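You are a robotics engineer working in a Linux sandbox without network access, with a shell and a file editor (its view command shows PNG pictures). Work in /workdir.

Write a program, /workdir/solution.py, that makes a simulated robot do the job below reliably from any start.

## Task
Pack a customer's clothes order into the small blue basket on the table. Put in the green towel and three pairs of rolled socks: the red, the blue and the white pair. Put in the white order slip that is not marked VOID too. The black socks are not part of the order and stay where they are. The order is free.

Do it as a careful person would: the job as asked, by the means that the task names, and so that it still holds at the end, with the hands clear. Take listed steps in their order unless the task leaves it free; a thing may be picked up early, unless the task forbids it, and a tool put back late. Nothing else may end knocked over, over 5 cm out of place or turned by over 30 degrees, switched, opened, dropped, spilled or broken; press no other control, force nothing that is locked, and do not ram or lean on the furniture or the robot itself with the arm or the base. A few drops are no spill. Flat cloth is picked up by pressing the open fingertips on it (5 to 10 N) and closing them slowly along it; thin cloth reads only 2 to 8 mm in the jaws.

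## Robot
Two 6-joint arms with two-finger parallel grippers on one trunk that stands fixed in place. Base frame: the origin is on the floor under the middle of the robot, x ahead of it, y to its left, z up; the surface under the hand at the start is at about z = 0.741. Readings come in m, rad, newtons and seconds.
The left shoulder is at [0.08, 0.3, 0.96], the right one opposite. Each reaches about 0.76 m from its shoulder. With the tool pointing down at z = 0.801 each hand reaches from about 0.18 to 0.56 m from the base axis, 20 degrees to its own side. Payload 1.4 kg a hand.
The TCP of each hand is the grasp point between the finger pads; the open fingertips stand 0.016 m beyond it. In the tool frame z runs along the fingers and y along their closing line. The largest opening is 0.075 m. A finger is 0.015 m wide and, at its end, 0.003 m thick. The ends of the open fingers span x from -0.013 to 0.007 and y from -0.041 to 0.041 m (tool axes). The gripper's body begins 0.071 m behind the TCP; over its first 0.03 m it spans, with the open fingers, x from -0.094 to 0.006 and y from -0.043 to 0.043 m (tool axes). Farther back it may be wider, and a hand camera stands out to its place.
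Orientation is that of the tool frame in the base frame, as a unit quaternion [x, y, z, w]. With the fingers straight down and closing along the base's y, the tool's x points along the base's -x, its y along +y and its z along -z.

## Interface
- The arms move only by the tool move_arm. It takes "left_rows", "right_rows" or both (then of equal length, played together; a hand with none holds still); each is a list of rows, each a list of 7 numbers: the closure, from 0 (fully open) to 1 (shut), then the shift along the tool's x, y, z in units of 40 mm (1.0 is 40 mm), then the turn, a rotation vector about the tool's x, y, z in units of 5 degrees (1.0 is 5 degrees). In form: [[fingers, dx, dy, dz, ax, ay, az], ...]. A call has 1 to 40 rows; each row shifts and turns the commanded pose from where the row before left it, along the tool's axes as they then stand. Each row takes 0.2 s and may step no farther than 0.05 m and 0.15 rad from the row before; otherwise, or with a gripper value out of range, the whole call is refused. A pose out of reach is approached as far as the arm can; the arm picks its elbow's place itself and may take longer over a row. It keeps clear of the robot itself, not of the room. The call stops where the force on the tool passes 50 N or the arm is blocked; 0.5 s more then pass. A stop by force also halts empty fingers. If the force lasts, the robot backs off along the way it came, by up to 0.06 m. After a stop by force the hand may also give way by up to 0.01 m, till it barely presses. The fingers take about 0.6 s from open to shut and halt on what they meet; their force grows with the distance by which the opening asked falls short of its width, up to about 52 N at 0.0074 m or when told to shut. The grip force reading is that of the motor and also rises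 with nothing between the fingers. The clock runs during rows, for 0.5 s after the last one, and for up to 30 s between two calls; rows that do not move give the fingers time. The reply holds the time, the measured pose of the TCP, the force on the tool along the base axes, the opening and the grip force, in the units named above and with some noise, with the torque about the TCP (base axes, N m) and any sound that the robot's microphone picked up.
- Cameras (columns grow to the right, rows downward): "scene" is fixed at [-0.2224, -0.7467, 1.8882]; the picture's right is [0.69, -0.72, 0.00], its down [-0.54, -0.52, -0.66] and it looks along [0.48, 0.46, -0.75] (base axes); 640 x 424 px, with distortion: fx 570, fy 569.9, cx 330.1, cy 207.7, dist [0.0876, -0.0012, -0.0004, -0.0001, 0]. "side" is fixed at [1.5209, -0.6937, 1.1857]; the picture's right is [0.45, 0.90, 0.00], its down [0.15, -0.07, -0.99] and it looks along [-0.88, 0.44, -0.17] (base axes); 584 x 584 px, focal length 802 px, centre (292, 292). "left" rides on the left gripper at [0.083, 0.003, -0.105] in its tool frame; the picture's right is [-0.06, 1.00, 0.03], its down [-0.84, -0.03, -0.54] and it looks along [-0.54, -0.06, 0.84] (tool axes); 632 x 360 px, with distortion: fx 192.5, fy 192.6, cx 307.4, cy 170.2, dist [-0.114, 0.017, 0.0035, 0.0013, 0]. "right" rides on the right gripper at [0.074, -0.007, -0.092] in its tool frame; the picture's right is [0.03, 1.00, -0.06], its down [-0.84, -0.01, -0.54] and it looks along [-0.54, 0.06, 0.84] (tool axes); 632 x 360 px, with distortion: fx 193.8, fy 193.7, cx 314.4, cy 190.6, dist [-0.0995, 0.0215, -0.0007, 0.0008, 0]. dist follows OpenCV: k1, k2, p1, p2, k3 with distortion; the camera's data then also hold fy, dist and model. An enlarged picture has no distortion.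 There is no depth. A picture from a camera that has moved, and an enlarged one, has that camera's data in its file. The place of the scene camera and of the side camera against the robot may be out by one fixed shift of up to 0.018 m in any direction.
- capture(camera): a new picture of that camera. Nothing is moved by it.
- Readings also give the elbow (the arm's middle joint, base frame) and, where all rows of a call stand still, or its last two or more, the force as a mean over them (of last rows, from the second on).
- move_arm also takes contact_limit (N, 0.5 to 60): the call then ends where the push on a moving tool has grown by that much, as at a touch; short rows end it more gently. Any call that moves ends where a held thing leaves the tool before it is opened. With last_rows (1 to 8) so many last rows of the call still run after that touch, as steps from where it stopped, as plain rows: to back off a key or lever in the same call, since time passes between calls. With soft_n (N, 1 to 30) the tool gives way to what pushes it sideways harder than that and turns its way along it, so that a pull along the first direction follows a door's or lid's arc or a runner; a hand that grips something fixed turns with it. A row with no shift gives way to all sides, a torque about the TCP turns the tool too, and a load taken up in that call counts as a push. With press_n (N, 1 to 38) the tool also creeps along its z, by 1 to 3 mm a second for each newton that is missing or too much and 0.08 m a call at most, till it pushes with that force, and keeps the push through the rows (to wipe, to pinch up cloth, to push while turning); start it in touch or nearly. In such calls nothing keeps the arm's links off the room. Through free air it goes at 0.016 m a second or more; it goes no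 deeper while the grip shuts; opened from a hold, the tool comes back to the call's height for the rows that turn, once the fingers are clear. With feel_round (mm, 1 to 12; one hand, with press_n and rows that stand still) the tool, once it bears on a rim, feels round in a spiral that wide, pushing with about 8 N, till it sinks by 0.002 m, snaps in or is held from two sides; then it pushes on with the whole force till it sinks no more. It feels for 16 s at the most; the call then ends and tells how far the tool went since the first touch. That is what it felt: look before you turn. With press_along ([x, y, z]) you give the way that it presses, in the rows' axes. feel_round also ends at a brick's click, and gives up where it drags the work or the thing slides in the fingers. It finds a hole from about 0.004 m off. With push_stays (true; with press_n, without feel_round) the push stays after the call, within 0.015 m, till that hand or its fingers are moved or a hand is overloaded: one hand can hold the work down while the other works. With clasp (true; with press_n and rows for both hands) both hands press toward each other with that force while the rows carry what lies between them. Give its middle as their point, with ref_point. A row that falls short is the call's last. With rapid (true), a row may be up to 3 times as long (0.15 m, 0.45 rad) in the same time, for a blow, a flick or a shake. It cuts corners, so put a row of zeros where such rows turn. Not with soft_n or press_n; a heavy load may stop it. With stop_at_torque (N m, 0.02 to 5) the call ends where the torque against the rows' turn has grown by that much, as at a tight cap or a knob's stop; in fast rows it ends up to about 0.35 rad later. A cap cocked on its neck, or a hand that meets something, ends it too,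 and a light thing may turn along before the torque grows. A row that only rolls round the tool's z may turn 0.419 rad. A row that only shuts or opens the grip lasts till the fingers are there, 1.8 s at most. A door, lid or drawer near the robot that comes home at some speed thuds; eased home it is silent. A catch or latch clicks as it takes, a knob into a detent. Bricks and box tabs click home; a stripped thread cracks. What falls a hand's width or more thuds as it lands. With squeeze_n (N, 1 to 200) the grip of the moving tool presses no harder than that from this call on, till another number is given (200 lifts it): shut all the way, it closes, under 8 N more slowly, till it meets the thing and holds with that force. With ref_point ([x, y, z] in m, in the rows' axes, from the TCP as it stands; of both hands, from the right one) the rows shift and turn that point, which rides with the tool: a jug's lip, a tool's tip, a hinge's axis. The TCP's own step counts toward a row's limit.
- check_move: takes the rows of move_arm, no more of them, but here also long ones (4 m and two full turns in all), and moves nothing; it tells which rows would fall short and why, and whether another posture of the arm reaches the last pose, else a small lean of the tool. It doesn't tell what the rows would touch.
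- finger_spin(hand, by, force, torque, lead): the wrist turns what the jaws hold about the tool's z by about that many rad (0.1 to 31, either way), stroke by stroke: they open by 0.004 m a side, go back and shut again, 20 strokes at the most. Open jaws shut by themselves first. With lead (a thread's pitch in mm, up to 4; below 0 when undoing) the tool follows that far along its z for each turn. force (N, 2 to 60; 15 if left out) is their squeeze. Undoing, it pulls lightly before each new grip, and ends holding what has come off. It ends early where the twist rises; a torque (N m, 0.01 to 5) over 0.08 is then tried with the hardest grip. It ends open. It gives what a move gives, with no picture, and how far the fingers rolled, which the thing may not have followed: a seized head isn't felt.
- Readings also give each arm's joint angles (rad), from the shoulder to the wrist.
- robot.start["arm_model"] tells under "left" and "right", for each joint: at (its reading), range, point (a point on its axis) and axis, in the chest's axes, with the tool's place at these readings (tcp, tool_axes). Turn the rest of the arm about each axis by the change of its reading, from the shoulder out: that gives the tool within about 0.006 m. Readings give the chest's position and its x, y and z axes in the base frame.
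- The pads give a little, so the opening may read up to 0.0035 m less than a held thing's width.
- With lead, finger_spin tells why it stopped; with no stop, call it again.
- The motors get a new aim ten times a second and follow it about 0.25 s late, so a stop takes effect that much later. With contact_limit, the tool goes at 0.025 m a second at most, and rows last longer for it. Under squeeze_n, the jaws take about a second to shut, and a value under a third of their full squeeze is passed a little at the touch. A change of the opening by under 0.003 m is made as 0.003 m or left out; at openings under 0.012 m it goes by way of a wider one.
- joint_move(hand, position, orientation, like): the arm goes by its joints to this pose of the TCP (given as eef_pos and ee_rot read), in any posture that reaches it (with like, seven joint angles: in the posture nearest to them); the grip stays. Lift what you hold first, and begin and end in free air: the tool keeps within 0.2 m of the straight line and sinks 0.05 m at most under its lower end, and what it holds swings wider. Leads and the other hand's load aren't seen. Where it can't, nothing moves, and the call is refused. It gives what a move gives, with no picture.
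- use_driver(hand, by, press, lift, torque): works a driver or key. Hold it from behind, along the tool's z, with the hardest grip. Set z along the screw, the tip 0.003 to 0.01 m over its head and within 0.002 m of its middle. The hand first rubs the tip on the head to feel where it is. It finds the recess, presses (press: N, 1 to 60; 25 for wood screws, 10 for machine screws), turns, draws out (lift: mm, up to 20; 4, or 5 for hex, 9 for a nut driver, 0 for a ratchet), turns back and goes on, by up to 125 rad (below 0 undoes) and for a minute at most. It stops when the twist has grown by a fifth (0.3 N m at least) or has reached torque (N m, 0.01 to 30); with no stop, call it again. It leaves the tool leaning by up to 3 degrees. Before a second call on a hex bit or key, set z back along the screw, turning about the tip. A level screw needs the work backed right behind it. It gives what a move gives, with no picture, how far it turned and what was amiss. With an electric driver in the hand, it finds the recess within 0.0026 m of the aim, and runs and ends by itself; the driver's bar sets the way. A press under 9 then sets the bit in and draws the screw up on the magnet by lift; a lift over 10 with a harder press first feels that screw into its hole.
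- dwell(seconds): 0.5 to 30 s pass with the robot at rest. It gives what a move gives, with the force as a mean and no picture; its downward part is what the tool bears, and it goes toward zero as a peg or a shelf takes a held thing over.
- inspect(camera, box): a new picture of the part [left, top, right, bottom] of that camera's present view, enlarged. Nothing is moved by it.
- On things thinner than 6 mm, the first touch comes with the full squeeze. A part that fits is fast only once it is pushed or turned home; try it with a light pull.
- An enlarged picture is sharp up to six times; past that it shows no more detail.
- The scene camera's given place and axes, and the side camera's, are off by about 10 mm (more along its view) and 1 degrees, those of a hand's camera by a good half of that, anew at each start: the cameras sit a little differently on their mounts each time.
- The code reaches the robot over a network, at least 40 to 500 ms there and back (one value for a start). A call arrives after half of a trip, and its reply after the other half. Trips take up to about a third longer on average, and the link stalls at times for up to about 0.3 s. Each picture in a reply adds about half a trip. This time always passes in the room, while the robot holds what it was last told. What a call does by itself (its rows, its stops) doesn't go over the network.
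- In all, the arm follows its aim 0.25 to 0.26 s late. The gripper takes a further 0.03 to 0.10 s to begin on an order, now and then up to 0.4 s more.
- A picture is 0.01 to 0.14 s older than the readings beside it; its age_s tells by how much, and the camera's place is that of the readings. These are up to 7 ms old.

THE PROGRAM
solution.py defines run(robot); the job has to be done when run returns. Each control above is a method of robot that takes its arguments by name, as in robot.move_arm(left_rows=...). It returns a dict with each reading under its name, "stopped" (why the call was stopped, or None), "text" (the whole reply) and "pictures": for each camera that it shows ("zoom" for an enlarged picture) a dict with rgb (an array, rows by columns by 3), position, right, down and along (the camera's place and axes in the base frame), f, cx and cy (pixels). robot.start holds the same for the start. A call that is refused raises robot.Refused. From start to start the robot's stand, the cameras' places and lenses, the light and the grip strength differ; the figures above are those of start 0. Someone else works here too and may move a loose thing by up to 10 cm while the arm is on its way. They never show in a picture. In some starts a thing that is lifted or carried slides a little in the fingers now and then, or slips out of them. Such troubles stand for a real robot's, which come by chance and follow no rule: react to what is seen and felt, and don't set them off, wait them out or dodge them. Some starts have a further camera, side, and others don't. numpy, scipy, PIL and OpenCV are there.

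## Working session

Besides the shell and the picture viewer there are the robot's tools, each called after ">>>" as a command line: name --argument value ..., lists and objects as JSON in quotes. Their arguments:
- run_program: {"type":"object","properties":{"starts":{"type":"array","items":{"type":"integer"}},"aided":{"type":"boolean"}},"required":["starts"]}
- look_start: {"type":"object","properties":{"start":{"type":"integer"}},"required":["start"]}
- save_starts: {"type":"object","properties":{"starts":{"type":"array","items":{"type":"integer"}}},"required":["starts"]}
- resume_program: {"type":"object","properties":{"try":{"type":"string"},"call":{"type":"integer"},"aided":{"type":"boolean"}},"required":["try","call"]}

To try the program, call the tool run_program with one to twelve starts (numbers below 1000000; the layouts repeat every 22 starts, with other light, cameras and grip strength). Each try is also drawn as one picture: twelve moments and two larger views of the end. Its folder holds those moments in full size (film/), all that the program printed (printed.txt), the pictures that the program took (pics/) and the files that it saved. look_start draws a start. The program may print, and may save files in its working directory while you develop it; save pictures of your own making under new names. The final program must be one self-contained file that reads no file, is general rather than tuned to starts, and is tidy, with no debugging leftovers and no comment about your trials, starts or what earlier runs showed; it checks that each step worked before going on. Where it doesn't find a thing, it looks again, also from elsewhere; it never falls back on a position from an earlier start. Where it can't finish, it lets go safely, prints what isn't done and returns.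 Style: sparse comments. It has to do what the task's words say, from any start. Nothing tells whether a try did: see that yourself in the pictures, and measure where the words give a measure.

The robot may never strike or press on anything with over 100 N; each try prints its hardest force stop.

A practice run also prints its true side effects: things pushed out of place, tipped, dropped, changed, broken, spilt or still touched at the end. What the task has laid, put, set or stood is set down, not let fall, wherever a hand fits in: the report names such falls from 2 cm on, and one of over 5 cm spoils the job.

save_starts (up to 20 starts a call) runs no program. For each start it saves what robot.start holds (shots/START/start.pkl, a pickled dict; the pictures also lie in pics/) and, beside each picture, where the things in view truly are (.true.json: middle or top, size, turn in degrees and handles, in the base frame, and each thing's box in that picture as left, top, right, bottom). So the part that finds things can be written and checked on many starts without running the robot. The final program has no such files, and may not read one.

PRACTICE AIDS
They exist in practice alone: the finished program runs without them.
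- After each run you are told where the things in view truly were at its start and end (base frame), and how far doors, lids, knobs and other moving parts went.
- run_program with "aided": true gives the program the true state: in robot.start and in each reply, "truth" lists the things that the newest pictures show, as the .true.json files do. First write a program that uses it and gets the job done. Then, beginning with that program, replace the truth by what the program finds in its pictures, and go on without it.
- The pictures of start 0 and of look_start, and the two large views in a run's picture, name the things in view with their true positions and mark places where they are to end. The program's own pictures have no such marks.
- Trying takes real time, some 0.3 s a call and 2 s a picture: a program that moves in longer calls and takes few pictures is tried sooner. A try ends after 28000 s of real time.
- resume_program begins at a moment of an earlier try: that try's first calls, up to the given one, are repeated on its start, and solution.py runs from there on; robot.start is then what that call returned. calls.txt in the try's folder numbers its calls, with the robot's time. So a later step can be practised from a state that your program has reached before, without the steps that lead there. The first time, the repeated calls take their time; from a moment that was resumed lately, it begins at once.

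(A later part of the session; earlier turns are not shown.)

View /workdir/v/a.png

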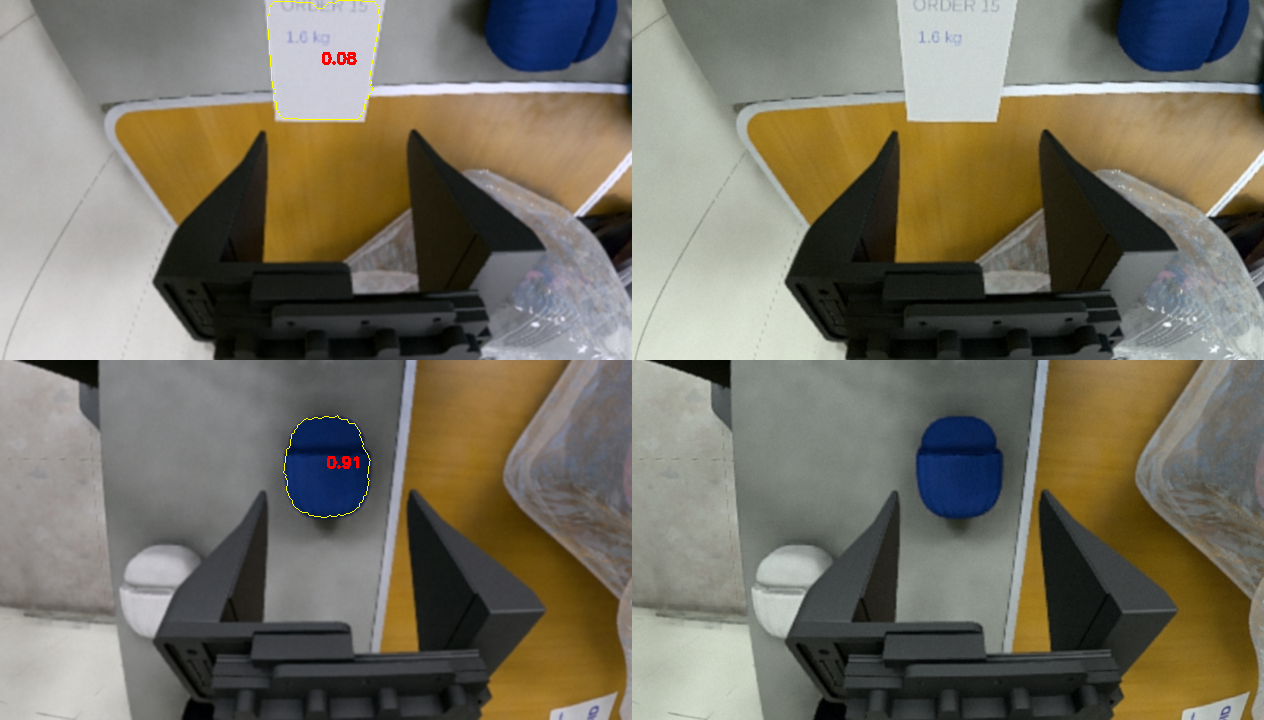

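```bash
cd /workdir && ls && wc -l src/*.py && cat src/a_arm.py && cat src/b_see.py
```

```text
an.py
an2.py
cs.py
devdraw.py
e1.py
e2.py
e3.py
e4.py
ed.py
ev.py
ev.sh
lg.sh
lib0.py
mk.sh
mont.py
pics
pv.py
rp.py
runs
shots
solution.py
src
start0
t1.py
t2.py
t3.py
t4.py
t5.py
t6.py
t7.py
t8.py
tr.py
v
  222 src/a_arm.py
  375 src/b_see.py
  147 src/c_room.py
  116 src/d_plan.py
  200 src/e_job.py
   70 src/z_dev.py
 1130 total
"""Packs the order slip, three pairs of socks and the green towel into the blue basket.

A hand pose is [x, y, z, lean, side, roll]: the TCP, the fingers' lean away from the
shoulder, their lean out of the arm's plane, and the turn about their own direction.
"""
import itertools

import cv2
import numpy as np
from scipy.optimize import least_squares
from scipy.spatial.transform import Rotation

DOWN = np.diag([-1.0, 1.0, -1.0])
UP = np.array([0, 0, 1.0, 0, 0, 0])
OPEN = 0.075
TIP = 0.016


def turn(axes, angles):
    return Rotation.from_euler(axes, angles).as_matrix()


def spin(vector):
    return Rotation.from_rotvec(vector).as_matrix()


def about_z(angle):
    return spin(np.multiply.outer(angle, [0, 0, 1.0]))


def norm(v):
    return np.linalg.norm(v, axis=-1)


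def unit(v):
    return v / np.maximum(norm(v), 1e-9)[..., None]


def circle(count):
    angle = np.arange(count) * 2 * np.pi / count
    return np.c_[np.cos(angle), np.sin(angle)]


def grid(*values):
    return np.array(list(itertools.product(*values)), float)


class Arm:
    """One arm with its camera. Poses are true ones; `error` maps them to the readings."""

    def __init__(self, robot, name):
        self.robot, self.name = robot, name
        self.sign = 1 if name == "left" else -1
        model = robot.start["arm_model"][name]
        points, axes = np.array(model["point"]), np.array(model["tool_axes"])
        wrist = points[6] + axes[2] * ((points[5] - points[6]) @ axes[2])
        self.hand = axes @ (model["tcp"] - wrist)
        self.base = np.r_[points[0, :2], points[1, 2]] + robot.start["chest position"]
        self.crank = norm((points[1] - points[0])[:2])
        self.links = norm(np.diff([points[1], points[3], points[4], wrist], axis=0))
        # Six joint offsets, a shift of the arm, and a turn and a shift of its camera.
        self.error = np.zeros(15)
        self.sigma = np.repeat([0.012, 0.035, 0.004, 0.01, 0.008], [2, 4, 3, 3, 3])
        self.home = self.inverse(np.r_[self.base + [0.34, 0, -0.08], 0, 0, 0])
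        self.read(robot.start)
        self.opening, self.stopped = OPEN, False
        self.pitch_sum = model["at"][4] + self.joints[2] + self.joints[3]
        self.pitch_limit, self.roll_limit = model["range"][4][1], model["range"][6][1]
        picture = robot.start["pictures"][name]
        self.lens_axes = self.read_axes.T @ picture_axes(picture)
        self.lens = self.read_axes.T @ (picture["position"] - self.read_tcp)

    def read(self, reply):
        self.read_tcp = np.array(reply[self.name + "_eef_pos"])
        self.read_axes = Rotation.from_quat(reply[self.name + "_ee_rot"]).as_matrix()
        self.width = reply[self.name + "_gripper_width"]
        self.joints = self.inverse(self.pose_of(self.read_tcp, self.read_axes))

    def pose_of(self, tcp, axes):
        wrist = tcp - axes @ self.hand - self.base
        local = about_z(-np.arctan2(wrist[..., 1], wrist[..., 0])) @ axes @ DOWN
        return np.concatenate([tcp, Rotation.from_matrix(local).as_euler("YXZ") * [-1, 1, 1]], -1)

    def beyond_forearm(self, angles):
        """The tool's axes and the way from the forearm's end to the TCP, in the arm's plane."""
        axes = turn("YXZ", angles * [-1, 1, 1]) @ DOWN
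        lean = angles[..., 0]
        return axes, axes @ self.hand + self.links[2] * np.stack([np.sin(lean), 0 * lean, -np.cos(lean)], -1)

    def inverse(self, pose):
        """Heading, slopes of the upper arm and the forearm, and the three wrist angles."""
        way = self.beyond_forearm(pose[..., 3:])[1].T
        x, y, z = (pose[..., :3] - self.base).T
        ahead = np.sqrt(np.maximum(x * x + y * y - way[1] ** 2, 1e-6))
        out, up = ahead - way[0] - self.crank, z - way[2]
        span, slope = np.hypot(out, up), np.arctan2(out, up)
        a, b = self.links[:2]
        upper = slope - np.arccos(np.clip((a * a + span ** 2 - b * b) / (2 * a * span), -1, 1))
        fore = slope + np.arccos(np.clip((b * b + span ** 2 - a * a) / (2 * b * span), -1, 1))
        heading = np.arctan2(y, x) - np.arctan2(way[1], ahead)
        return np.concatenate([np.stack([heading, upper, fore], -1), pose[..., 3:]], -1)

    def forward(self, joints):
        """TCP, tool axes, elbow and the forearm's end."""
        axes, way = self.beyond_forearm(joints[..., 3:])
        plane = about_z(joints[..., 0])
        upper, fore = (np.stack([np.sin(a), 0 * a, np.cos(a)], -1) for a in joints.T[1:3])
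        elbow = self.links[0] * upper + [self.crank, 0, 0]
        end = elbow + self.links[1] * fore
        tcp, elbow, end = (self.base + (plane @ p[..., None])[..., 0] for p in (end + way, elbow, end))
        return tcp, plane @ axes, elbow, end

    def offsets(self):
        """What the joints and the TCP are off by; in the middle of the reach the readings place the TCP well."""
        e = self.error
        angles = np.array([e[0], e[1], e[1] + e[2], -e[1:4].sum(), e[4], e[5]])
        read, turned = self.forward(np.array([self.home, self.home + angles]))[0]
        return angles, e[6:9] + read - turned

    def joints_for(self, pose):
        angles, shift = self.offsets()
        return self.inverse(pose - np.r_[shift, 0, 0, 0]) - angles

    def frame(self, joints):
        angles, shift = self.offsets()
        tcp, axes = self.forward(joints + angles)[:2]
        return tcp + shift, axes

    def camera(self, joints, play):
        tcp, axes = self.frame(joints + np.r_[0, 0, 0, play])
        tilt, tips = spin(self.error[9:12]), np.array([0, 0, TIP])
        return tcp + axes @ (tips + tilt @ (self.lens - tips) + self.error[12:]), axes @ tilt @ self.lens_axes

    @property
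    def pose(self):
        return self.pose_of(*self.frame(self.joints))

    def reaches(self, pose, spare=0.0):
        _, upper, fore, lean, side, roll = self.joints_for(pose).T
        return ((fore - upper > 0.42 + 2 * spare) & (fore - upper < 2.6) & (abs(side) < 1.2)
                & (abs(self.pitch_sum - fore - lean) < self.pitch_limit - 0.06 - spare)
                & (abs(roll) < self.roll_limit - 0.04 - spare))

    def ceiling(self, poses):
        """How high the TCP gets over each pose."""
        reach = self.links.sum() + self.hand[2] - 0.04
        return self.base[2] + np.sqrt(np.maximum(reach ** 2 - norm(poses[:, :2] - self.base[:2]) ** 2, 0))

    def leaned(self, poses):
        """The poses with the least extra lean that brings them into reach."""
        poses = np.atleast_2d(poses)
        tries = poses[:, None] + np.outer(np.arange(0, 1.7, 0.02), [0, 0, 0, 1, 0, 0])
        fits = self.reaches(tries.reshape(-1, 6)).reshape(len(poses), -1)
        return tries[np.arange(len(poses)), fits.argmax(1)]

    def path(self, stops, step=0.03):
        """Poses, one for each row, through the stops."""
        def pace(poses):
            d = np.diff(poses, axis=0)
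            return np.r_[0, np.cumsum(np.maximum(norm(d[:, :3]) / step, norm(d[:, 3:]) / 0.1) + 1e-6)]

        poses = np.array(stops)
        for density in (3, 1):
            at = pace(poses)
            new = np.linspace(0, at[-1], int(np.ceil(at[-1] * density)) + 1)
            poses = self.leaned(np.stack([np.interp(new, at, column) for column in poses.T], 1))
        return poses[1:]

    def body(self, poses, opening):
        """Balls that cover the hand and the forearm, the two fingertips first."""
        w = opening / 2
        pairs = [(-0.003, w + 0.002, 0.006, 0.01), (-0.02, w + 0.002, -0.025, 0.024),
                 (0, w + 0.02, -0.058, 0.012), (-0.045, w + 0.02, -0.058, 0.012),
                 (-0.088, w + 0.012, -0.058, 0.012), (0, 0.04, -0.072, 0.012), (-0.085, 0.04, -0.072, 0.012)]
        balls = [(x, s * y, z, r) for x, y, z, r in pairs for s in (1, -1)]
        balls += [(-0.045, 0, z, 0.036) for z in (-0.1, -0.14, -0.18)]
        balls = np.array(balls + [(0.085, 0, -0.117, 0.02), (0.05, 0, -0.12, 0.012), (0.02, 0, -0.12, 0.012)])
        joints = self.inverse(poses)
        tcp, axes, elbow, end = self.forward(joints)
        heading, lean = joints[:, 0], joints[:, 3]
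        out = np.c_[np.cos(heading) * np.cos(lean), np.sin(heading) * np.cos(lean), np.sin(lean)]
        links = [end + (elbow - end) * part for part in (0, 0.2, 0.4, 0.6)] + [tcp - axes @ self.hand + 0.07 * out]
        centres = np.concatenate([tcp[:, None] + balls[:, :3] @ axes.transpose(0, 2, 1), np.stack(links, 1)], 1)
        return centres, np.r_[balls[:, 3], [0.042] * len(links)]

    def send(self, rows, **options):
        reply = self.robot.move_arm(**{self.name + "_rows": np.array(rows, float).tolist()}, **options)
        self.read(reply)
        self.stopped = bool(reply["stopped"])
        return not self.stopped and "out of reach" not in reply["text"]

    def follow(self, poses, **options):
        """True if the hand went through all the poses without being stopped."""
        tcp, axes, rows = self.read_tcp, self.read_axes, []
        for next_tcp, next_axes in zip(*self.forward(self.joints_for(poses))[:2]):
            rotation = Rotation.from_matrix(axes.T @ next_axes).as_rotvec()
            parts = int(max(norm(next_tcp - tcp) / 0.048, norm(rotation) / 0.145)) + 1
            for _ in range(parts):
                shift = axes.T @ (next_tcp - tcp) / parts
                rows.append([1 - self.opening / OPEN, *shift / 0.04, *np.degrees(rotation) / parts / 5])
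                axes = axes @ spin(rotation / parts)
            tcp = next_tcp
        return all(self.send(rows[i:i + 40], **options) for i in range(0, len(rows), 40))

    def move(self, *stops, step=0.03, **options):
        return self.follow(self.path([self.pose, *stops], step), **options)

    def lower(self, goal):
        """A guarded move. Joint friction can pass for a touch, so a stop is tried again with a higher limit."""
        return any(self.move(goal, step=0.01, contact_limit=limit) for limit in (14, 18, 22))

    def is_at(self, pose, within, angle):
        off = self.pose - self.leaned(pose)[0]
        return norm(off[:3]) < within and norm(off[3:]) < angle

    def grip(self, opening, step=OPEN, wait=1, **options):
        """Moves the fingers step by step, with so many rows for each step."""
        now, self.opening = min(self.width, OPEN), opening
        widths = np.linspace(now, opening, max(int(abs(opening - now) / step), 1) + 1)[1:]
        return self.send([[1 - w / OPEN, 0, 0, 0, 0, 0, 0] for w in np.repeat(widths, wait)], **options)


def picture_axes(picture):
    return Rotation.from_matrix(np.c_[picture["right"], picture["down"], picture["along"]]).as_matrix()


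class FixedCamera:
    joints = None

    def __init__(self, robot, name):
        picture = robot.start["pictures"][name]
        self.name, self.place, self.axes = name, np.array(picture["position"]), picture_axes(picture)
        self.error = np.zeros(6)
        self.sigma = np.repeat([0.017, 0.017], 3)

    def camera(self, joints, play):
        return self.place + self.error[:3], spin(self.error[3:]) @ self.axes


def morph(mask, operation, size):
    disc = cv2.getStructuringElement(cv2.MORPH_ELLIPSE, (size, size))
    return cv2.morphologyEx(mask.astype(np.uint8), operation, disc)


def contours(mask):
    found = cv2.findContours(mask.astype(np.uint8), cv2.RETR_LIST, cv2.CHAIN_APPROX_NONE)[0]
    outer = [c[:, 0] for c in found if cv2.contourArea(c, oriented=True) < -20]
    return sorted(outer, key=cv2.contourArea, reverse=True)


def sample(image, pixels, outside=0):
    pixels = pixels.astype(np.float32)
    if pixels.ndim == 2:
        return sample(image, pixels[None], outside)[0]
    return cv2.remap(image.astype(np.float32), pixels, None, cv2.INTER_LINEAR, borderValue=outside)


class View:
    """A white-balanced picture, with the state of the arm or stand that its camera is on."""

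    def __init__(self, picture, rig):
        self.rig, self.joints = rig, rig.joints
        self.focal = np.array([picture["f"], picture.get("fy", picture["f"])])
        self.middle = np.array([picture["cx"], picture["cy"]]) - 0.5
        self.dist = np.array(picture.get("dist", np.zeros(5)), float)
        self.error, self.sigma = np.zeros(3), np.full(3, 0.008)
        rgb = cv2.GaussianBlur(np.asarray(picture["rgb"], np.float32) / 255, (0, 0), 0.7)
        for tint in (0.35, 0.15):
            few = rgb[::4, ::4].reshape(-1, 3)
            top = few.max(1)
            grey = few[(top > 0.2) & (top < 0.92) & (top - few.min(1) < tint * top)]
            if len(grey) > 300:
                rgb /= np.median(grey / grey.mean(1, keepdims=True), 0)
        self.rgb = rgb
        self.hue, self.saturation, self.value = cv2.split(cv2.cvtColor(rgb, cv2.COLOR_RGB2HSV))
        self.hidden = np.ones(self.hue.shape, np.uint8)
        self.hidden[4:-4, 4:-4] = 0
        if isinstance(rig, Arm):
            self.hide_fingers(rig)

    def camera(self):
        return self.rig.camera(self.joints, self.error)

    def pixels(self, points):
        place, axes = self.camera()
        local = (points - place) @ axes
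        x, y = (local[..., i] / np.maximum(local[..., 2], 1e-3) for i in (0, 1))
        k1, k2, p1, p2, k3 = self.dist
        shrink = np.minimum(1, 3.5 / np.hypot(x, y + 1e-9))
        x, y = x * shrink, y * shrink
        r2 = x * x + y * y
        radial = 1 + r2 * (k1 + r2 * (k2 + r2 * k3)) + 2 * (p1 * y + p2 * x)
        return np.stack([x * radial + p2 * r2, y * radial + p1 * r2], -1) * self.focal + self.middle

    def rays(self, pixels):
        flat = ((pixels - self.middle) / self.focal).reshape(-1, 1, 2)
        flat = cv2.undistortPointsIter(flat, np.eye(3), self.dist, None, None, (cv2.TERM_CRITERIA_COUNT, 30, 0))
        return unit(np.c_[flat[:, 0], np.ones(len(flat))])

    def on_level(self, pixels, z):
        place, axes = self.camera()
        rays = self.rays(pixels) @ axes.T
        return place[:2] + rays[:, :2] * (z - place[2]) / np.minimum(rays[:, 2:], -0.05)

    def cover(self, points, margin):
        mask = np.zeros_like(self.hidden)
        hull = cv2.convexHull(np.clip(self.pixels(points), -3000, 3000).astype(np.int32))
        return morph(cv2.fillConvexPoly(mask, hull, 1), cv2.MORPH_DILATE, 2 * margin + 1)

    def hide_fingers(self, arm):
        tcp, axes = arm.frame(arm.joints)
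        w = arm.width / 2
        finger = np.r_[grid([0.007, -0.013], [w, w + 0.003], [TIP]), grid([0.007, -0.094], [w, w + 0.028], [-0.06])]
        for part in (finger, finger * [1, -1, 1], grid([0.007, -0.094], [-0.05, 0.05], [-0.055, -0.11])):
            self.hidden |= self.cover(tcp + part @ axes.T, 9)

    def colour(self, name):
        hue, saturation, value = self.hue, self.saturation, self.value
        if name == "red":
            return ((hue > 328) | (hue < 13)) & (saturation > 0.55) & (value > 0.08)
        if name in ("blue", "basket"):
            return (hue > 182) & (hue < 245) & (saturation > 0.45) & (value > 0.08)
        if name == "towel":
            return (hue > 105) & (hue < 178) & (saturation > 0.14) & (saturation < 0.75) & (value > 0.15)
        if name == "black":
            return value < 0.13
        return (saturation < 0.3) & (value > 0.3)

    def tangents(self, outline):
        """Normals of planes through the camera that touch the outline where it isn't hidden."""
        rays = self.rays(outline)
        along = unit(rays.mean(0))
        right = unit(np.cross([0, 1, 0], along))
        across = circle(24) @ np.array([right, np.cross(along, right)])
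        reach = rays @ across.T / (rays @ along)[:, None]
        seen = sample(self.hidden, outline, 1)[reach.argmax(0)] == 0
        return unit(across - np.outer(reach.max(0), along))[seen]


def find_lens(arm, views):
    """Corrects the camera's place on the hand by where its open fingertips show."""
    brightest = np.max([view.value for view in views], 0)
    view = views[0]
    tips = np.array([[0.007, y, TIP - 0.001] for y in (-0.0395, 0.0395)])
    tcp, axes = arm.frame(view.joints)
    found = []
    for u, v in view.pixels(tcp + tips @ axes.T).astype(int):
        window = brightest[v - 35:v + 70, u - 40:u + 40]
        dark, light = np.percentile(window[-25:], 15), np.median(window[:35])
        parts = [c for c in contours(window < (dark + light) / 2) if c[:, 1].max() == len(window) - 1]
        if not parts or parts[0][:, 1].min() == 0:
            return
        finger = parts[0]
        found.append(finger[finger[:, 1] <= finger[:, 1].min() + 1].mean(0) + [u - 40, v - 36])
    rays = view.rays(np.array(found)) @ arm.lens_axes.T
    across = np.eye(3) - rays[:, :, None] * rays[:, None]
    lens = np.linalg.solve(across.sum(0), (across @ tips[..., None]).sum(0))[:, 0]
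    if norm(lens - arm.lens) < 0.035 and norm(across[0] @ (lens - tips[0])) < 0.003:
        arm.lens = lens
        arm.sigma[12:] = 0.002


class Thing:
    """A convex shape on the table. `error` is how it differs from its first sighting and usual size."""

    def __init__(self, name, centre, yaw=0.0, size=None):
        self.name, self.first = name, np.r_[centre, yaw]
        self.error = np.zeros(6)
        self.sigma = np.array([0.2, 0.2, 1, 0.1, 0.01, 0.04])
        if name == "basket":
            self.usual = np.array([0.18, 0.18, 0.2])
            rings = [(0.98, 1), (1, 0.96), (FOOT, 0)]
            self.shape = np.concatenate([np.c_[circle(72) * r, np.full(72, z)] for r, z in rings])
        elif name in ("slip", "towel"):
            self.usual = np.array([0.06, 0.0425, 0.001] if name == "slip" else [0.152, 0.152, 0.01])
            self.shape = grid([-1, 1], [-1, 1], [1])
        else:
            self.usual = np.array([0.042, 0.036, 0.052])
            self.sigma[[2, 4]] = 0.03 if name == "white" else 1, 0.02
            ball = np.concatenate([np.c_[circle(32) * np.cos(a), np.full(32, np.sin(a))]
                                   for a in np.linspace(-1.5, 1.5, 15)])
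            self.shape = ball / np.linalg.norm(ball, 2.5, axis=1)[:, None] * [1, 1, 0.5] + [0, 0, 0.5]
        if size is not None:
            self.usual, self.sigma[3:] = np.array(size), 0.005

    @property
    def centre(self):
        return self.first[:2] + self.error[:2]

    @property
    def yaw(self):
        return self.first[2] + self.error[2]

    @property
    def size(self):
        """Half length, half width and height."""
        scale, long, high = self.error[3:]
        return self.usual * np.exp(scale + np.array([long, -long, high]))

    def points(self, table):
        c, s = np.cos(self.yaw), np.sin(self.yaw)
        return self.shape * self.size @ np.array([[c, s, 0], [-s, c, 0], [0, 0, 1]]) + np.r_[self.centre, table]


class Table:
    def __init__(self, guess):
        self.guess, self.error, self.sigma = guess, np.zeros(1), np.array([0.2])

    @property
    def z(self):
        return self.guess + self.error[0]


def misfit(sightings, table):
    """By how many pixels each sighting (view, thing, tangents) misses its thing."""
    cameras = {view: view.camera() for view in {s[0] for s in sightings}}
    shapes = {thing: thing.points(table.z) for thing in {s[1] for s in sightings}}
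    return [(unit(shapes[thing] - cameras[view][0]) @ (cameras[view][1] @ tangents.T)).max(0) * view.focal[0]
            for view, thing, tangents in sightings]


def adjust(free, sightings, table, tolerances=(6, 1.5)):
    """Fits the errors of the free things, views, cameras and table to the sightings."""
    sigma = np.concatenate([item.sigma for item in free])
    cuts = np.cumsum([len(item.sigma) for item in free])[:-1]

    def residuals(x, tolerance):
        for item, error in zip(free, np.split(x * sigma, cuts)):
            item.error = error
        miss = np.concatenate(misfit(sightings, table)) / tolerance
        return np.r_[np.sign(miss) * np.sqrt(np.log1p(miss * miss)) * 0.7, x]

    x = np.concatenate([item.error for item in free]) / sigma
    for tolerance in tolerances:
        x = least_squares(residuals, x, args=(tolerance,), ftol=1e-3, max_nfev=30).x
    return norm(residuals(x, tolerances[-1]))


FOOT, MOUTH = 0.72, 0.9
CELL = 0.002
CORNER = np.array([0.1, -0.9])
PLAN = CORNER + CELL * np.stack(np.meshgrid(np.arange(330), np.arange(900)), -1)


def at_height(xy, z):
    return np.concatenate([xy, np.full(xy.shape[:-1] + (1,), z)], -1)


def box_of(points):
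    """Centre, length, width and heading of the smallest rectangle round the points."""
    centre, (a, b), angle = cv2.minAreaRect((points * 1000).astype(np.float32))
    return np.array(centre) / 1000, max(a, b) / 1000, min(a, b) / 1000, np.radians(angle + 90 * (b > a))


class Patch:
    """A patch in a view's plan at height z."""

    def __init__(self, view, contour, z):
        self.view, self.z, self.score = view, z, 0.0
        self.rim = CORNER + CELL * contour
        self.area = cv2.contourArea(contour) * CELL ** 2
        self.solidity = cv2.contourArea(contour) / cv2.contourArea(cv2.convexHull(contour))
        self.centre, self.length, self.width, self.yaw = box_of(self.rim)
        self.fill = self.area / (self.length * self.width)
        self.shown = 1 - self.read(view.hidden, self.rim, 1).mean()

    def read(self, image, points, outside=0):
        return sample(image, self.view.pixels(at_height(points, self.z)), outside)

    def plan(self):
        outline = np.round((self.rim - CORNER) / CELL).astype(np.int32)
        return cv2.fillPoly(np.zeros(PLAN.shape[:2], np.uint8), [outline], 1)

    def tangents(self):
        return self.view.tangents(self.view.pixels(at_height(self.rim, self.z)))

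    def contrast(self, image):
        """How much brighter it is just inside the rim than outside, along most of the rim."""
        out = unit(self.rim - self.centre) * 0.005
        ratio = (self.read(image, self.rim - out) + 0.03) / (self.read(image, self.rim + out, 1) + 0.03)
        return np.percentile(np.log(ratio), [15, 30, 50]).mean()

    def on_table(self):
        """Low for a bit of floor that shows between the table and the robot's black shelf."""
        around = self.read(self.view.value, self.rim + unit(self.rim - self.centre) * 0.012, 1)
        return max(1 - 2.5 * np.mean(around < 0.13), 0)

    def roundness(self):
        """Near 1 for the outline of a sock roll."""
        if not (0.045 < self.width < 0.105 and 0.06 < self.length < 0.135):
            return 0.0
        return np.exp(-((self.fill - 0.82) / 0.09) ** 2 - (max(0.97 - self.solidity, 0) / 0.08) ** 2
                      - ((self.width - 0.075) / 0.025) ** 2)

    def squareness(self):
        """Near 1 for the outline of a flat slip."""
        if not (0.06 < self.width < 0.115 and 0.09 < self.length < 0.165):
            return 0.0
        return np.exp(-(max(0.94 - self.fill, 0) / 0.07) ** 2 - ((self.length / self.width - 1.41) / 0.3) ** 2)

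    def compactness(self):
        """Near 1 for the outline of a slip, creased or not."""
        if not (0.035 < self.width < 0.115 and 0.07 < self.length < 0.165):
            return 0.0
        return np.exp(-((1 - self.solidity) / 0.25) ** 2)

    def across_seam(self):
        """The heading of a sock roll: square to the dark seam of its cuff."""
        steps = np.arange(-25, 26) * CELL
        offsets = np.stack(np.meshgrid(steps, steps), -1)
        seam = cv2.morphologyEx(self.read(self.view.value, self.centre + offsets), cv2.MORPH_BLACKHAT, np.ones((9, 9)))
        dy, dx = np.gradient(cv2.GaussianBlur(seam, (0, 0), 1.5))
        return np.angle(((dx + 1j * dy) ** 2)[norm(offsets) < 0.38 * self.width].sum()) / 2

    def sharpen(self, image):
        """Replaces the rim of a bright rectangle by the crossings of its four edges."""
        axes = about_z(self.yaw)[:2, :2].T
        across, lines = np.linspace(-0.012, 0.008, 81), []
        for normal, along, depth, half in ((axes[0], axes[1], self.length, self.width),
                                           (axes[1], axes[0], self.width, self.length)):
            for side in (normal, -normal):
                feet = self.centre + side * depth / 2 + np.outer(np.linspace(-0.38, 0.38, 30) * half, along)
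                fall = -np.gradient(self.read(image, feet[:, None] + np.outer(across, side)), axis=1)
                weight = np.maximum(fall - 0.5 * fall.max(1, keepdims=True), 1e-9)
                edge = feet + np.outer(weight @ across / weight.sum(1), side)
                edge = edge[self.read(self.view.hidden, edge, 1) == 0]
                if len(edge) < 10:
                    return
                dx, dy, x, y = cv2.fitLine((edge * 1000).astype(np.float32), cv2.DIST_L1, 0, 0.01, 0.001)[:, 0]
                lines.append([dy, -dx, (dy * x - dx * y) / 1000])
        pairs = np.array(list(itertools.product(lines[:2], lines[2:])), float)
        self.rim = np.linalg.solve(pairs[..., :2], pairs[..., 2:])[..., 0]

    def is_stamped(self):
        """The VOID stamp is bold and dark; the order's print is faint."""
        inside = grid(*[np.linspace(-0.4, 0.4, 40) * side for side in (self.length, self.width)])
        inside = self.centre + inside @ about_z(self.yaw)[:2, :2].T
        paper = self.read(self.view.rgb[..., 0], inside)[self.read(self.view.hidden, inside, 1) == 0]
        return len(paper) > 0 and np.mean(paper < 0.5 * np.percentile(paper, 80)) > 0.05


def white_patches(view, z, likeness, gaps):
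    """Pale patches that stand out from the table; dark seams as wide as the gaps are bridged."""
    white = view.rgb.min(2)
    plan = sample(white * (view.saturation < 0.35), view.pixels(at_height(PLAN, z)))
    for level, gap in itertools.product(np.geomspace(0.2, 0.95, 20), gaps):
        for contour in contours(morph(morph(plan > level, cv2.MORPH_CLOSE, gap), cv2.MORPH_OPEN, 11)):
            if 0.002 < cv2.contourArea(contour) * CELL ** 2 < 0.018:
                patch = Patch(view, contour, z)
                patch.score = 2.5 * likeness(patch) * patch.contrast(white) * patch.shown * patch.on_table()
                yield patch


def coloured_patches(view, z, name):
    plan = morph(sample(view.colour(name), view.pixels(at_height(PLAN, z))) > 0.5, cv2.MORPH_CLOSE, 3)
    for contour in contours(morph(plan, cv2.MORPH_OPEN, 7 if name == "towel" else 15)):
        patch = Patch(view, contour, z)
        if name == "towel":
            patch.score = min(patch.area / 0.03, 3) * (patch.length < 0.75)
        else:
            patch.score = patch.roundness() * patch.shown
        yield patch


def patches(view, name, table, rumpled):
    """What could be the named thing in this view, the likeliest first."""
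    if name == "slip":
        found = white_patches(view, table + (0.01 if rumpled else 0.001),
                              Patch.compactness if rumpled else Patch.squareness, (5,))
    elif name == "white":
        found = white_patches(view, table + 0.026, Patch.roundness, (5, 13))
    else:
        found = coloured_patches(view, table + (0.01 if name == "towel" and not rumpled else 0.026), name)
    distinct = []
    for patch in sorted(found, key=lambda p: -p.score):
        if patch.score > 0.2 and all(norm(patch.centre - other.centre) > 0.04 for other in distinct):
            distinct.append(patch)
    if name == "slip":
        distinct = [p for p in distinct if not p.is_stamped() or rumpled and p.squareness() < 0.5]
        for patch in [] if rumpled else distinct:
            patch.sharpen(view.rgb.min(2))
    return distinct


def depth_in(plan):
    return cv2.distanceTransform(plan.astype(np.uint8), cv2.DIST_L2, 5) * CELL


def peak(plan):
    return PLAN.reshape(-1, 2)[plan.argmax()]


def basket_outline(view):
    blobs = contours(morph(view.colour("basket"), cv2.MORPH_CLOSE, 3))
    return blobs[0].astype(float) if blobs and cv2.contourArea(blobs[0]) > 3500 else None
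```

```bash
cd /workdir && cat src/c_room.py && cat src/d_plan.py
```

```text
SOCKS = ("red", "blue", "white")
ALIKE = {"slip": "white", "white": "slip"}


class Room:
    """What is known of the table, the basket and the things beside it."""

    def __init__(self, robot):
        self.robot = robot
        self.arms = [Arm(robot, "right"), Arm(robot, "left")]
        self.scene = FixedCamera(robot, "scene")
        self.table = self.basket = None
        self.things, self.sizes, self.rumpled = {}, {}, set()

    @property
    def rim(self):
        return self.table.z + self.basket.size[2]

    def beyond_rim(self, xy):
        return norm(xy - self.basket.centre) - self.basket.size[0]

    def ring(self, part):
        return at_height(self.basket.centre + part * self.basket.size[0] * circle(72), self.rim)

    def picture(self, rig):
        return self.robot.capture(camera=rig.name)["pictures"][rig.name]

    def look(self, rig):
        return View(self.picture(rig), rig)

    def basket_sightings(self, views, basket):
        outlines = [(view, basket_outline(view)) for view in views]
        sightings = [(view, basket, view.tangents(outline)) for view, outline in outlines if outline is not None]
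        return [s for s in sightings if len(s[2]) >= 6]

    def fits(self, sightings):
        return np.mean(abs(np.concatenate(misfit(sightings, self.table))) < 3) > 0.5

    def find_basket(self, views):
        normal, aim = np.diag([0, 0, 0.01]), np.array([0, 0, 0.01 * (self.arms[0].base[2] - 0.15)])
        seen = [sighting[0] for sighting in self.basket_sightings(views, None)]
        if len(seen) < 2:
            return False
        for view in seen:
            place, axes = view.camera()
            ray = axes @ unit(view.rays(basket_outline(view)).mean(0))
            across = np.eye(3) - np.outer(ray, ray)
            normal, aim = normal + across, aim + across @ place
        middle = np.linalg.solve(normal, aim)
        basket, self.table = Thing("basket", middle[:2]), Table(middle[2] - 0.12)
        sightings = self.basket_sightings(views, basket)
        adjust([basket, self.table, self.scene, *self.arms], sightings, self.table, (40, 6, 1.5))
        self.basket = basket if self.fits(sightings) else None
        return self.basket is not None

    def basket_moved(self, views):
        """Follows the basket if it no longer stands where it stood."""
        basket = Thing("basket", self.basket.centre, size=self.basket.size)
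        sightings = self.basket_sightings(views, basket)
        if not sightings:
            return False
        adjust([basket], sightings, self.table, (3,))
        if not self.fits(sightings):
            adjust([basket], sightings, self.table, (40, 6, 1.5))
        if not self.fits(sightings) or norm(basket.centre - self.basket.centre) < 0.01:
            return False
        self.basket = basket
        return True

    def candidates(self, view, name, near):
        """Patches like the named thing that lie in reach and outside the basket, the likeliest first."""
        basket = view.cover(self.basket.points(self.table.z), 0)
        alike = self.things.get(ALIKE.get(name))
        found = [patch for patch in patches(view, name, self.table.z, name in self.rumpled)
                 if min(norm(patch.centre - arm.base[:2]) for arm in self.arms) < 0.7
                 and patch.read(basket, patch.rim).mean() < (0.85 if name == "towel" else 0.6)
                 and (alike is None or norm(patch.centre - alike.centre) > 0.04)]
        for patch in found if near is not None else []:
            patch.score /= 1 + (norm(patch.centre - near) / 0.25) ** 4
        return sorted((patch for patch in found if patch.score > 0.15), key=lambda p: -p.score)

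    def agree(self, views, name, near):
        """The patches at the place where the views best agree on the named thing."""
        found = [self.candidates(view, name, near) for view in views]
        groups = [[same[0] for some in found if (same := [p for p in some if norm(p.centre - seed.centre) < 0.07])]
                  for seed in itertools.chain(*found)]
        return sorted(max(groups, key=lambda group: sum(p.score for p in group), default=[]), key=lambda p: -p.score)

    def clear_tangents(self, patch):
        """A patch's tangents, less those where the basket may hide it."""
        view = patch.view
        view.hidden, own = view.hidden | view.cover(self.basket.points(self.table.z), 5), view.hidden
        tangents = patch.tangents()
        view.hidden = own
        return tangents

    def locate(self, name, views, near=None, votes=1):
        """Notes where the named thing lies, if enough of the views show it, and returns its sightings."""
        found = self.agree(views, name, near)
        if len(found) < votes:
            return []
        best, tangents, fits = found[0], [self.clear_tangents(patch) for patch in found], []
        if name == "towel" and name in self.rumpled:
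            plan = best.plan()
            best.centre = peak(plan + depth_in(plan) + 2 * np.minimum(self.beyond_rim(PLAN) - 0.05, 0))
        elif name == "white":
            best.yaw = best.across_seam()
        for yaw in (0, 1, 2) if name in ("red", "blue", "black") else (0,):
            thing = Thing(name, best.centre, best.yaw + yaw, self.sizes.get(name))
            sightings = [(patch.view, thing, planes) for patch, planes in zip(found, tangents)]
            fits.append((0 if name in self.rumpled else adjust([thing], sightings, self.table), thing, sightings))
        _, self.things[name], sightings = min(fits, key=lambda fit: fit[0])
        return sightings

    def calibrate(self, views):
        """Finds the things in the views and fits them together with the arms' and cameras' errors."""
        self.things, self.sizes = {}, {}
        sightings = self.basket_sightings(views, self.basket)
        for name in ("slip", "red", "blue", "black", "towel"):
            sightings += self.locate(name, views)
        adjust([self.basket, *self.things.values(), self.table, self.scene, *self.arms, *views], sightings, self.table)
        self.locate("white", views)
        self.sizes = {name: thing.size for name, thing in self.things.items()}

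    def in_basket(self, view, name):
        """The plan of where the thing's colour shows through the basket's mouth."""
        mask = view.colour(name)
        if name == "blue" and mask.any():
            tint = view.rgb[..., 1] / (view.rgb[..., 2] + 1e-3)
            mask &= tint < 0.85 * np.median(tint[mask])
        elif name in ALIKE:
            mask = (view.saturation < 0.35) & (view.value > 0.15) & ~view.colour("towel")
        plan = sample(mask & (view.cover(self.ring(MOUTH), 0) > 0), view.pixels(at_height(PLAN, self.table.z + 0.03)))
        floor = norm(PLAN - self.basket.centre) < FOOT * self.basket.size[0] + 0.01
        return morph((plan > 0.5) & floor, cv2.MORPH_OPEN, 15)

    def draped(self, view):
        """Notes the middle of where the towel hangs over the rim, if it does."""
        green = np.all([sample(view.colour("towel"), view.pixels(self.ring(part))) > 0.5
                        for part in (0.92, 0.95, 0.98)], 0)
        if green.sum() < 3:
            return False
        middle = np.argmax(green * (circle(72) @ circle(72)[green].mean(0) + 1))
        self.things["towel"] = Thing("towel", self.ring(0.95)[middle, :2], middle * np.pi / 36, self.basket.size)
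        return True


MARGIN = 0.035
FLOOR = 0.005


class Planner(Room):
    """Chooses poses and ways that keep clear of the basket, the table, the socks and the robot's shelf."""

    def clearance(self, arm, poses, opening=OPEN, load=None, besides=None):
        """The least gap at each pose. A load is a ball (depth, radius) under the TCP."""
        centres, radii = arm.body(poses, opening)
        over_table = (centres[:, 4:, 2] - radii[4:]).min(1) - self.table.z + 0.01
        if load:
            centres = np.concatenate([centres, poses[:, None, :3] - [0, 0, load[0]]], 1)
            radii = np.r_[radii, load[1]]
        shelf = abs(centres - arm.base * [1, 0, 1] + [0.2, 0, 0.1]) - [0.29, abs(arm.base[1]) + 0.12, 0.035]
        gaps = [norm(np.maximum(shelf, 0))]
        section = np.stack([norm(centres[..., :2] - self.basket.centre), centres[..., 2] - self.table.z], -1)
        wall = np.array([[FOOT, 0], [MOUTH, 1], [1, 0.98]]) * self.basket.size[1:]
        for start, run in zip(wall, np.diff(wall, axis=0)):
            along = np.clip((section - start) @ run / (run @ run), 0, 1)
            gaps.append(norm(section - start - along[..., None] * run))
        for name, thing in self.things.items():
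            if name in (*SOCKS, "black") and name != besides:
                gaps.append(norm(centres - np.r_[thing.centre, self.table.z + 0.02]) - 0.038)
        return np.minimum((np.min(gaps, 0) - radii).min(1), np.minimum(over_table, 4 * over_table - 0.07))

    def way_cost(self, arm, starts, ends, **hand):
        """How badly the straight ways come too near something; infinite if the end is out of reach."""
        cost = np.full(len(ends), np.inf)
        fits = arm.reaches(ends, 0.05)
        if fits.any():
            starts, ends = arm.leaned(starts[fits]), ends[fits]
            gaps = [self.clearance(arm, starts + part * (ends - starts), **hand) for part in np.linspace(0, 1, 9)]
            cost[fits] = (np.maximum(MARGIN - np.min(gaps, 0), 0) / 0.01) ** 2 + 100 * ~arm.reaches(starts)
        return cost

    def plan_grasp(self, name):
        """The best arm, the pose that it takes the thing in, and the pose that it comes from."""
        thing = self.things[name]
        flat, on_rim = name not in SOCKS, thing.size[2] > 0.1
        hemmed = self.beyond_rim(thing.centre) < 0.06 and not on_rim
        off, tip, cant, out = grid(np.arange(24) * np.pi / 12, np.arange(-7, 8) * 0.12,
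                                   [0] if flat else [-0.24, -0.12, 0, 0.12, 0.24], [0, 0.02] if hemmed else [0]).T
        axes = turn("ZYX", np.c_[thing.yaw + off, tip, cant]) @ DOWN
        tcp = at_height(thing.centre + np.outer(out, unit(thing.centre - self.basket.centre)),
                        self.table.z + (TIP + thing.size[2] if flat else 0.55 * thing.size[2]))
        across = 40 if on_rim else {"slip": 1, "towel": 0}.get(name, 8)
        askew = across * np.sin(off) ** 2 + 4 * tip ** 2 + 25 * cant ** 2 + 100 * out
        plans = []
        for arm in self.arms:
            grasps = arm.pose_of(tcp, axes)
            hovers = arm.pose_of(tcp - 0.05 * axes[..., 2] + [0, 0, 0.05], axes)
            cost = askew + self.way_cost(arm, hovers, grasps, besides=name)
            cost += 0.1 * norm(grasps - arm.pose) + flat * np.sin(grasps[:, 5]) ** 2 - arm.sign * thing.centre[1]
            best = cost.argmin()
            plans.append((cost[best], arm, grasps[best], hovers[best]))
        cost, *plan = min(plans, key=lambda plan: plan[0])
        return plan if cost < 40 else None

    def places(self, arm, height, opening, load):
        """For spots across the basket's floor: the cost, the best pose there and the pose over the rim."""
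        spots = self.basket.centre + np.r_[[[0, 0]], 0.025 * circle(6), 0.048 * circle(12), 0.065 * circle(12)]
        angles = grid(np.arange(7) * 0.14 - 0.14, [-0.25, 0, 0.25], np.arange(-3, 4) * 0.6)
        poses = np.c_[np.tile(np.r_[spots[0], height], (len(angles), 1)), angles]
        axes = arm.forward(arm.inverse(poses))[1]
        tips = grid([-0.013, 0.007], [-opening / 2 - 0.003, opening / 2 + 0.003], [TIP])
        poses[:, 2] = np.maximum(height, self.table.z + FLOOR + 0.008 - (axes[:, 2] @ tips.T).min(1))
        awkward = 2 * norm(angles[:, :2]) ** 2 + 0.1 * abs(angles[:, 2] - arm.pose[5])
        awkward += ((poses[:, 2] - height) / 0.01) ** 2
        slant = axes[:, :2, 2] / axes[:, 2:, 2] * (self.rim - height)
        for spot in spots:
            poses[:, :2] = spot
            entries = poses.copy()
            entries[:, :2] += 0.6 * slant + 0.4 * (spots[0] - spot)
            entries[:, 2] = np.minimum(self.rim + 0.05 + sum(load), arm.ceiling(entries))
            cost = awkward + self.way_cost(arm, entries, poses, opening=opening, load=(0.005, 0.025))
            best = cost.argmin()
            yield cost[best], poses[best].copy(), entries[best]

    def plan_place(self, arm, height, opening, load, taken=(), count=1):
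        """The pose to let go in and the one over the rim; room is left for `count` things beside those taken."""
        cost, poses, entries = map(np.array, zip(*self.places(arm, height, opening, load)))
        spots = poses[:, :2] - self.basket.centre
        sets = np.array(list(itertools.combinations(range(len(spots)), count)))
        total = (np.minimum(cost, 200) + (norm(spots) / (0.06 if count + len(taken) > 1 else 0.015)) ** 2)[sets].sum(1)
        for a, b in itertools.combinations([*spots[sets.T], *taken], 2):
            total += (np.maximum(0.095 - norm(a - b), 0) / 0.01) ** 2
        best = max(sets[total.argmin()], key=lambda i: norm(poses[i, :2] - arm.base[:2]))
        return (poses[best], entries[best]) if cost[best] < 30 else None

    def route(self, arm, goal, load, besides):
        """The shortest way that keeps clear, or else the clearest one."""
        ends = np.array([arm.pose, arm.leaned(goal)[0]])
        away = unit(ends[:, :2] - self.basket.centre) * (self.beyond_rim(ends[:, :2]) > 0)[:, None]
        ways = [[]]
        for over, out in grid([0.05, 0.11], [0, 0.05, 0.1]):
            vias = ends.copy()
            vias[:, :2] += out * away
            vias[:, 2] = np.maximum(vias[:, 2], np.minimum(self.rim + over + sum(load or ()), arm.ceiling(vias)))
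            ways += [vias[:1], vias[1:], vias]
        enough = min(MARGIN, *self.clearance(arm, ends, arm.opening, load, besides)) - 0.005

        def merit(path):
            return min(enough, *self.clearance(arm, path, arm.opening, load, besides)) + arm.reaches(path).all()

        return max((arm.path([ends[0], *way, ends[1]]) for way in ways), key=merit)

    def travel(self, arm, goal, load=None, besides=None):
        for _ in range(3):
            if arm.follow(self.route(arm, goal, load, besides)):
                return True
            if arm.stopped:
                break
        return False
```

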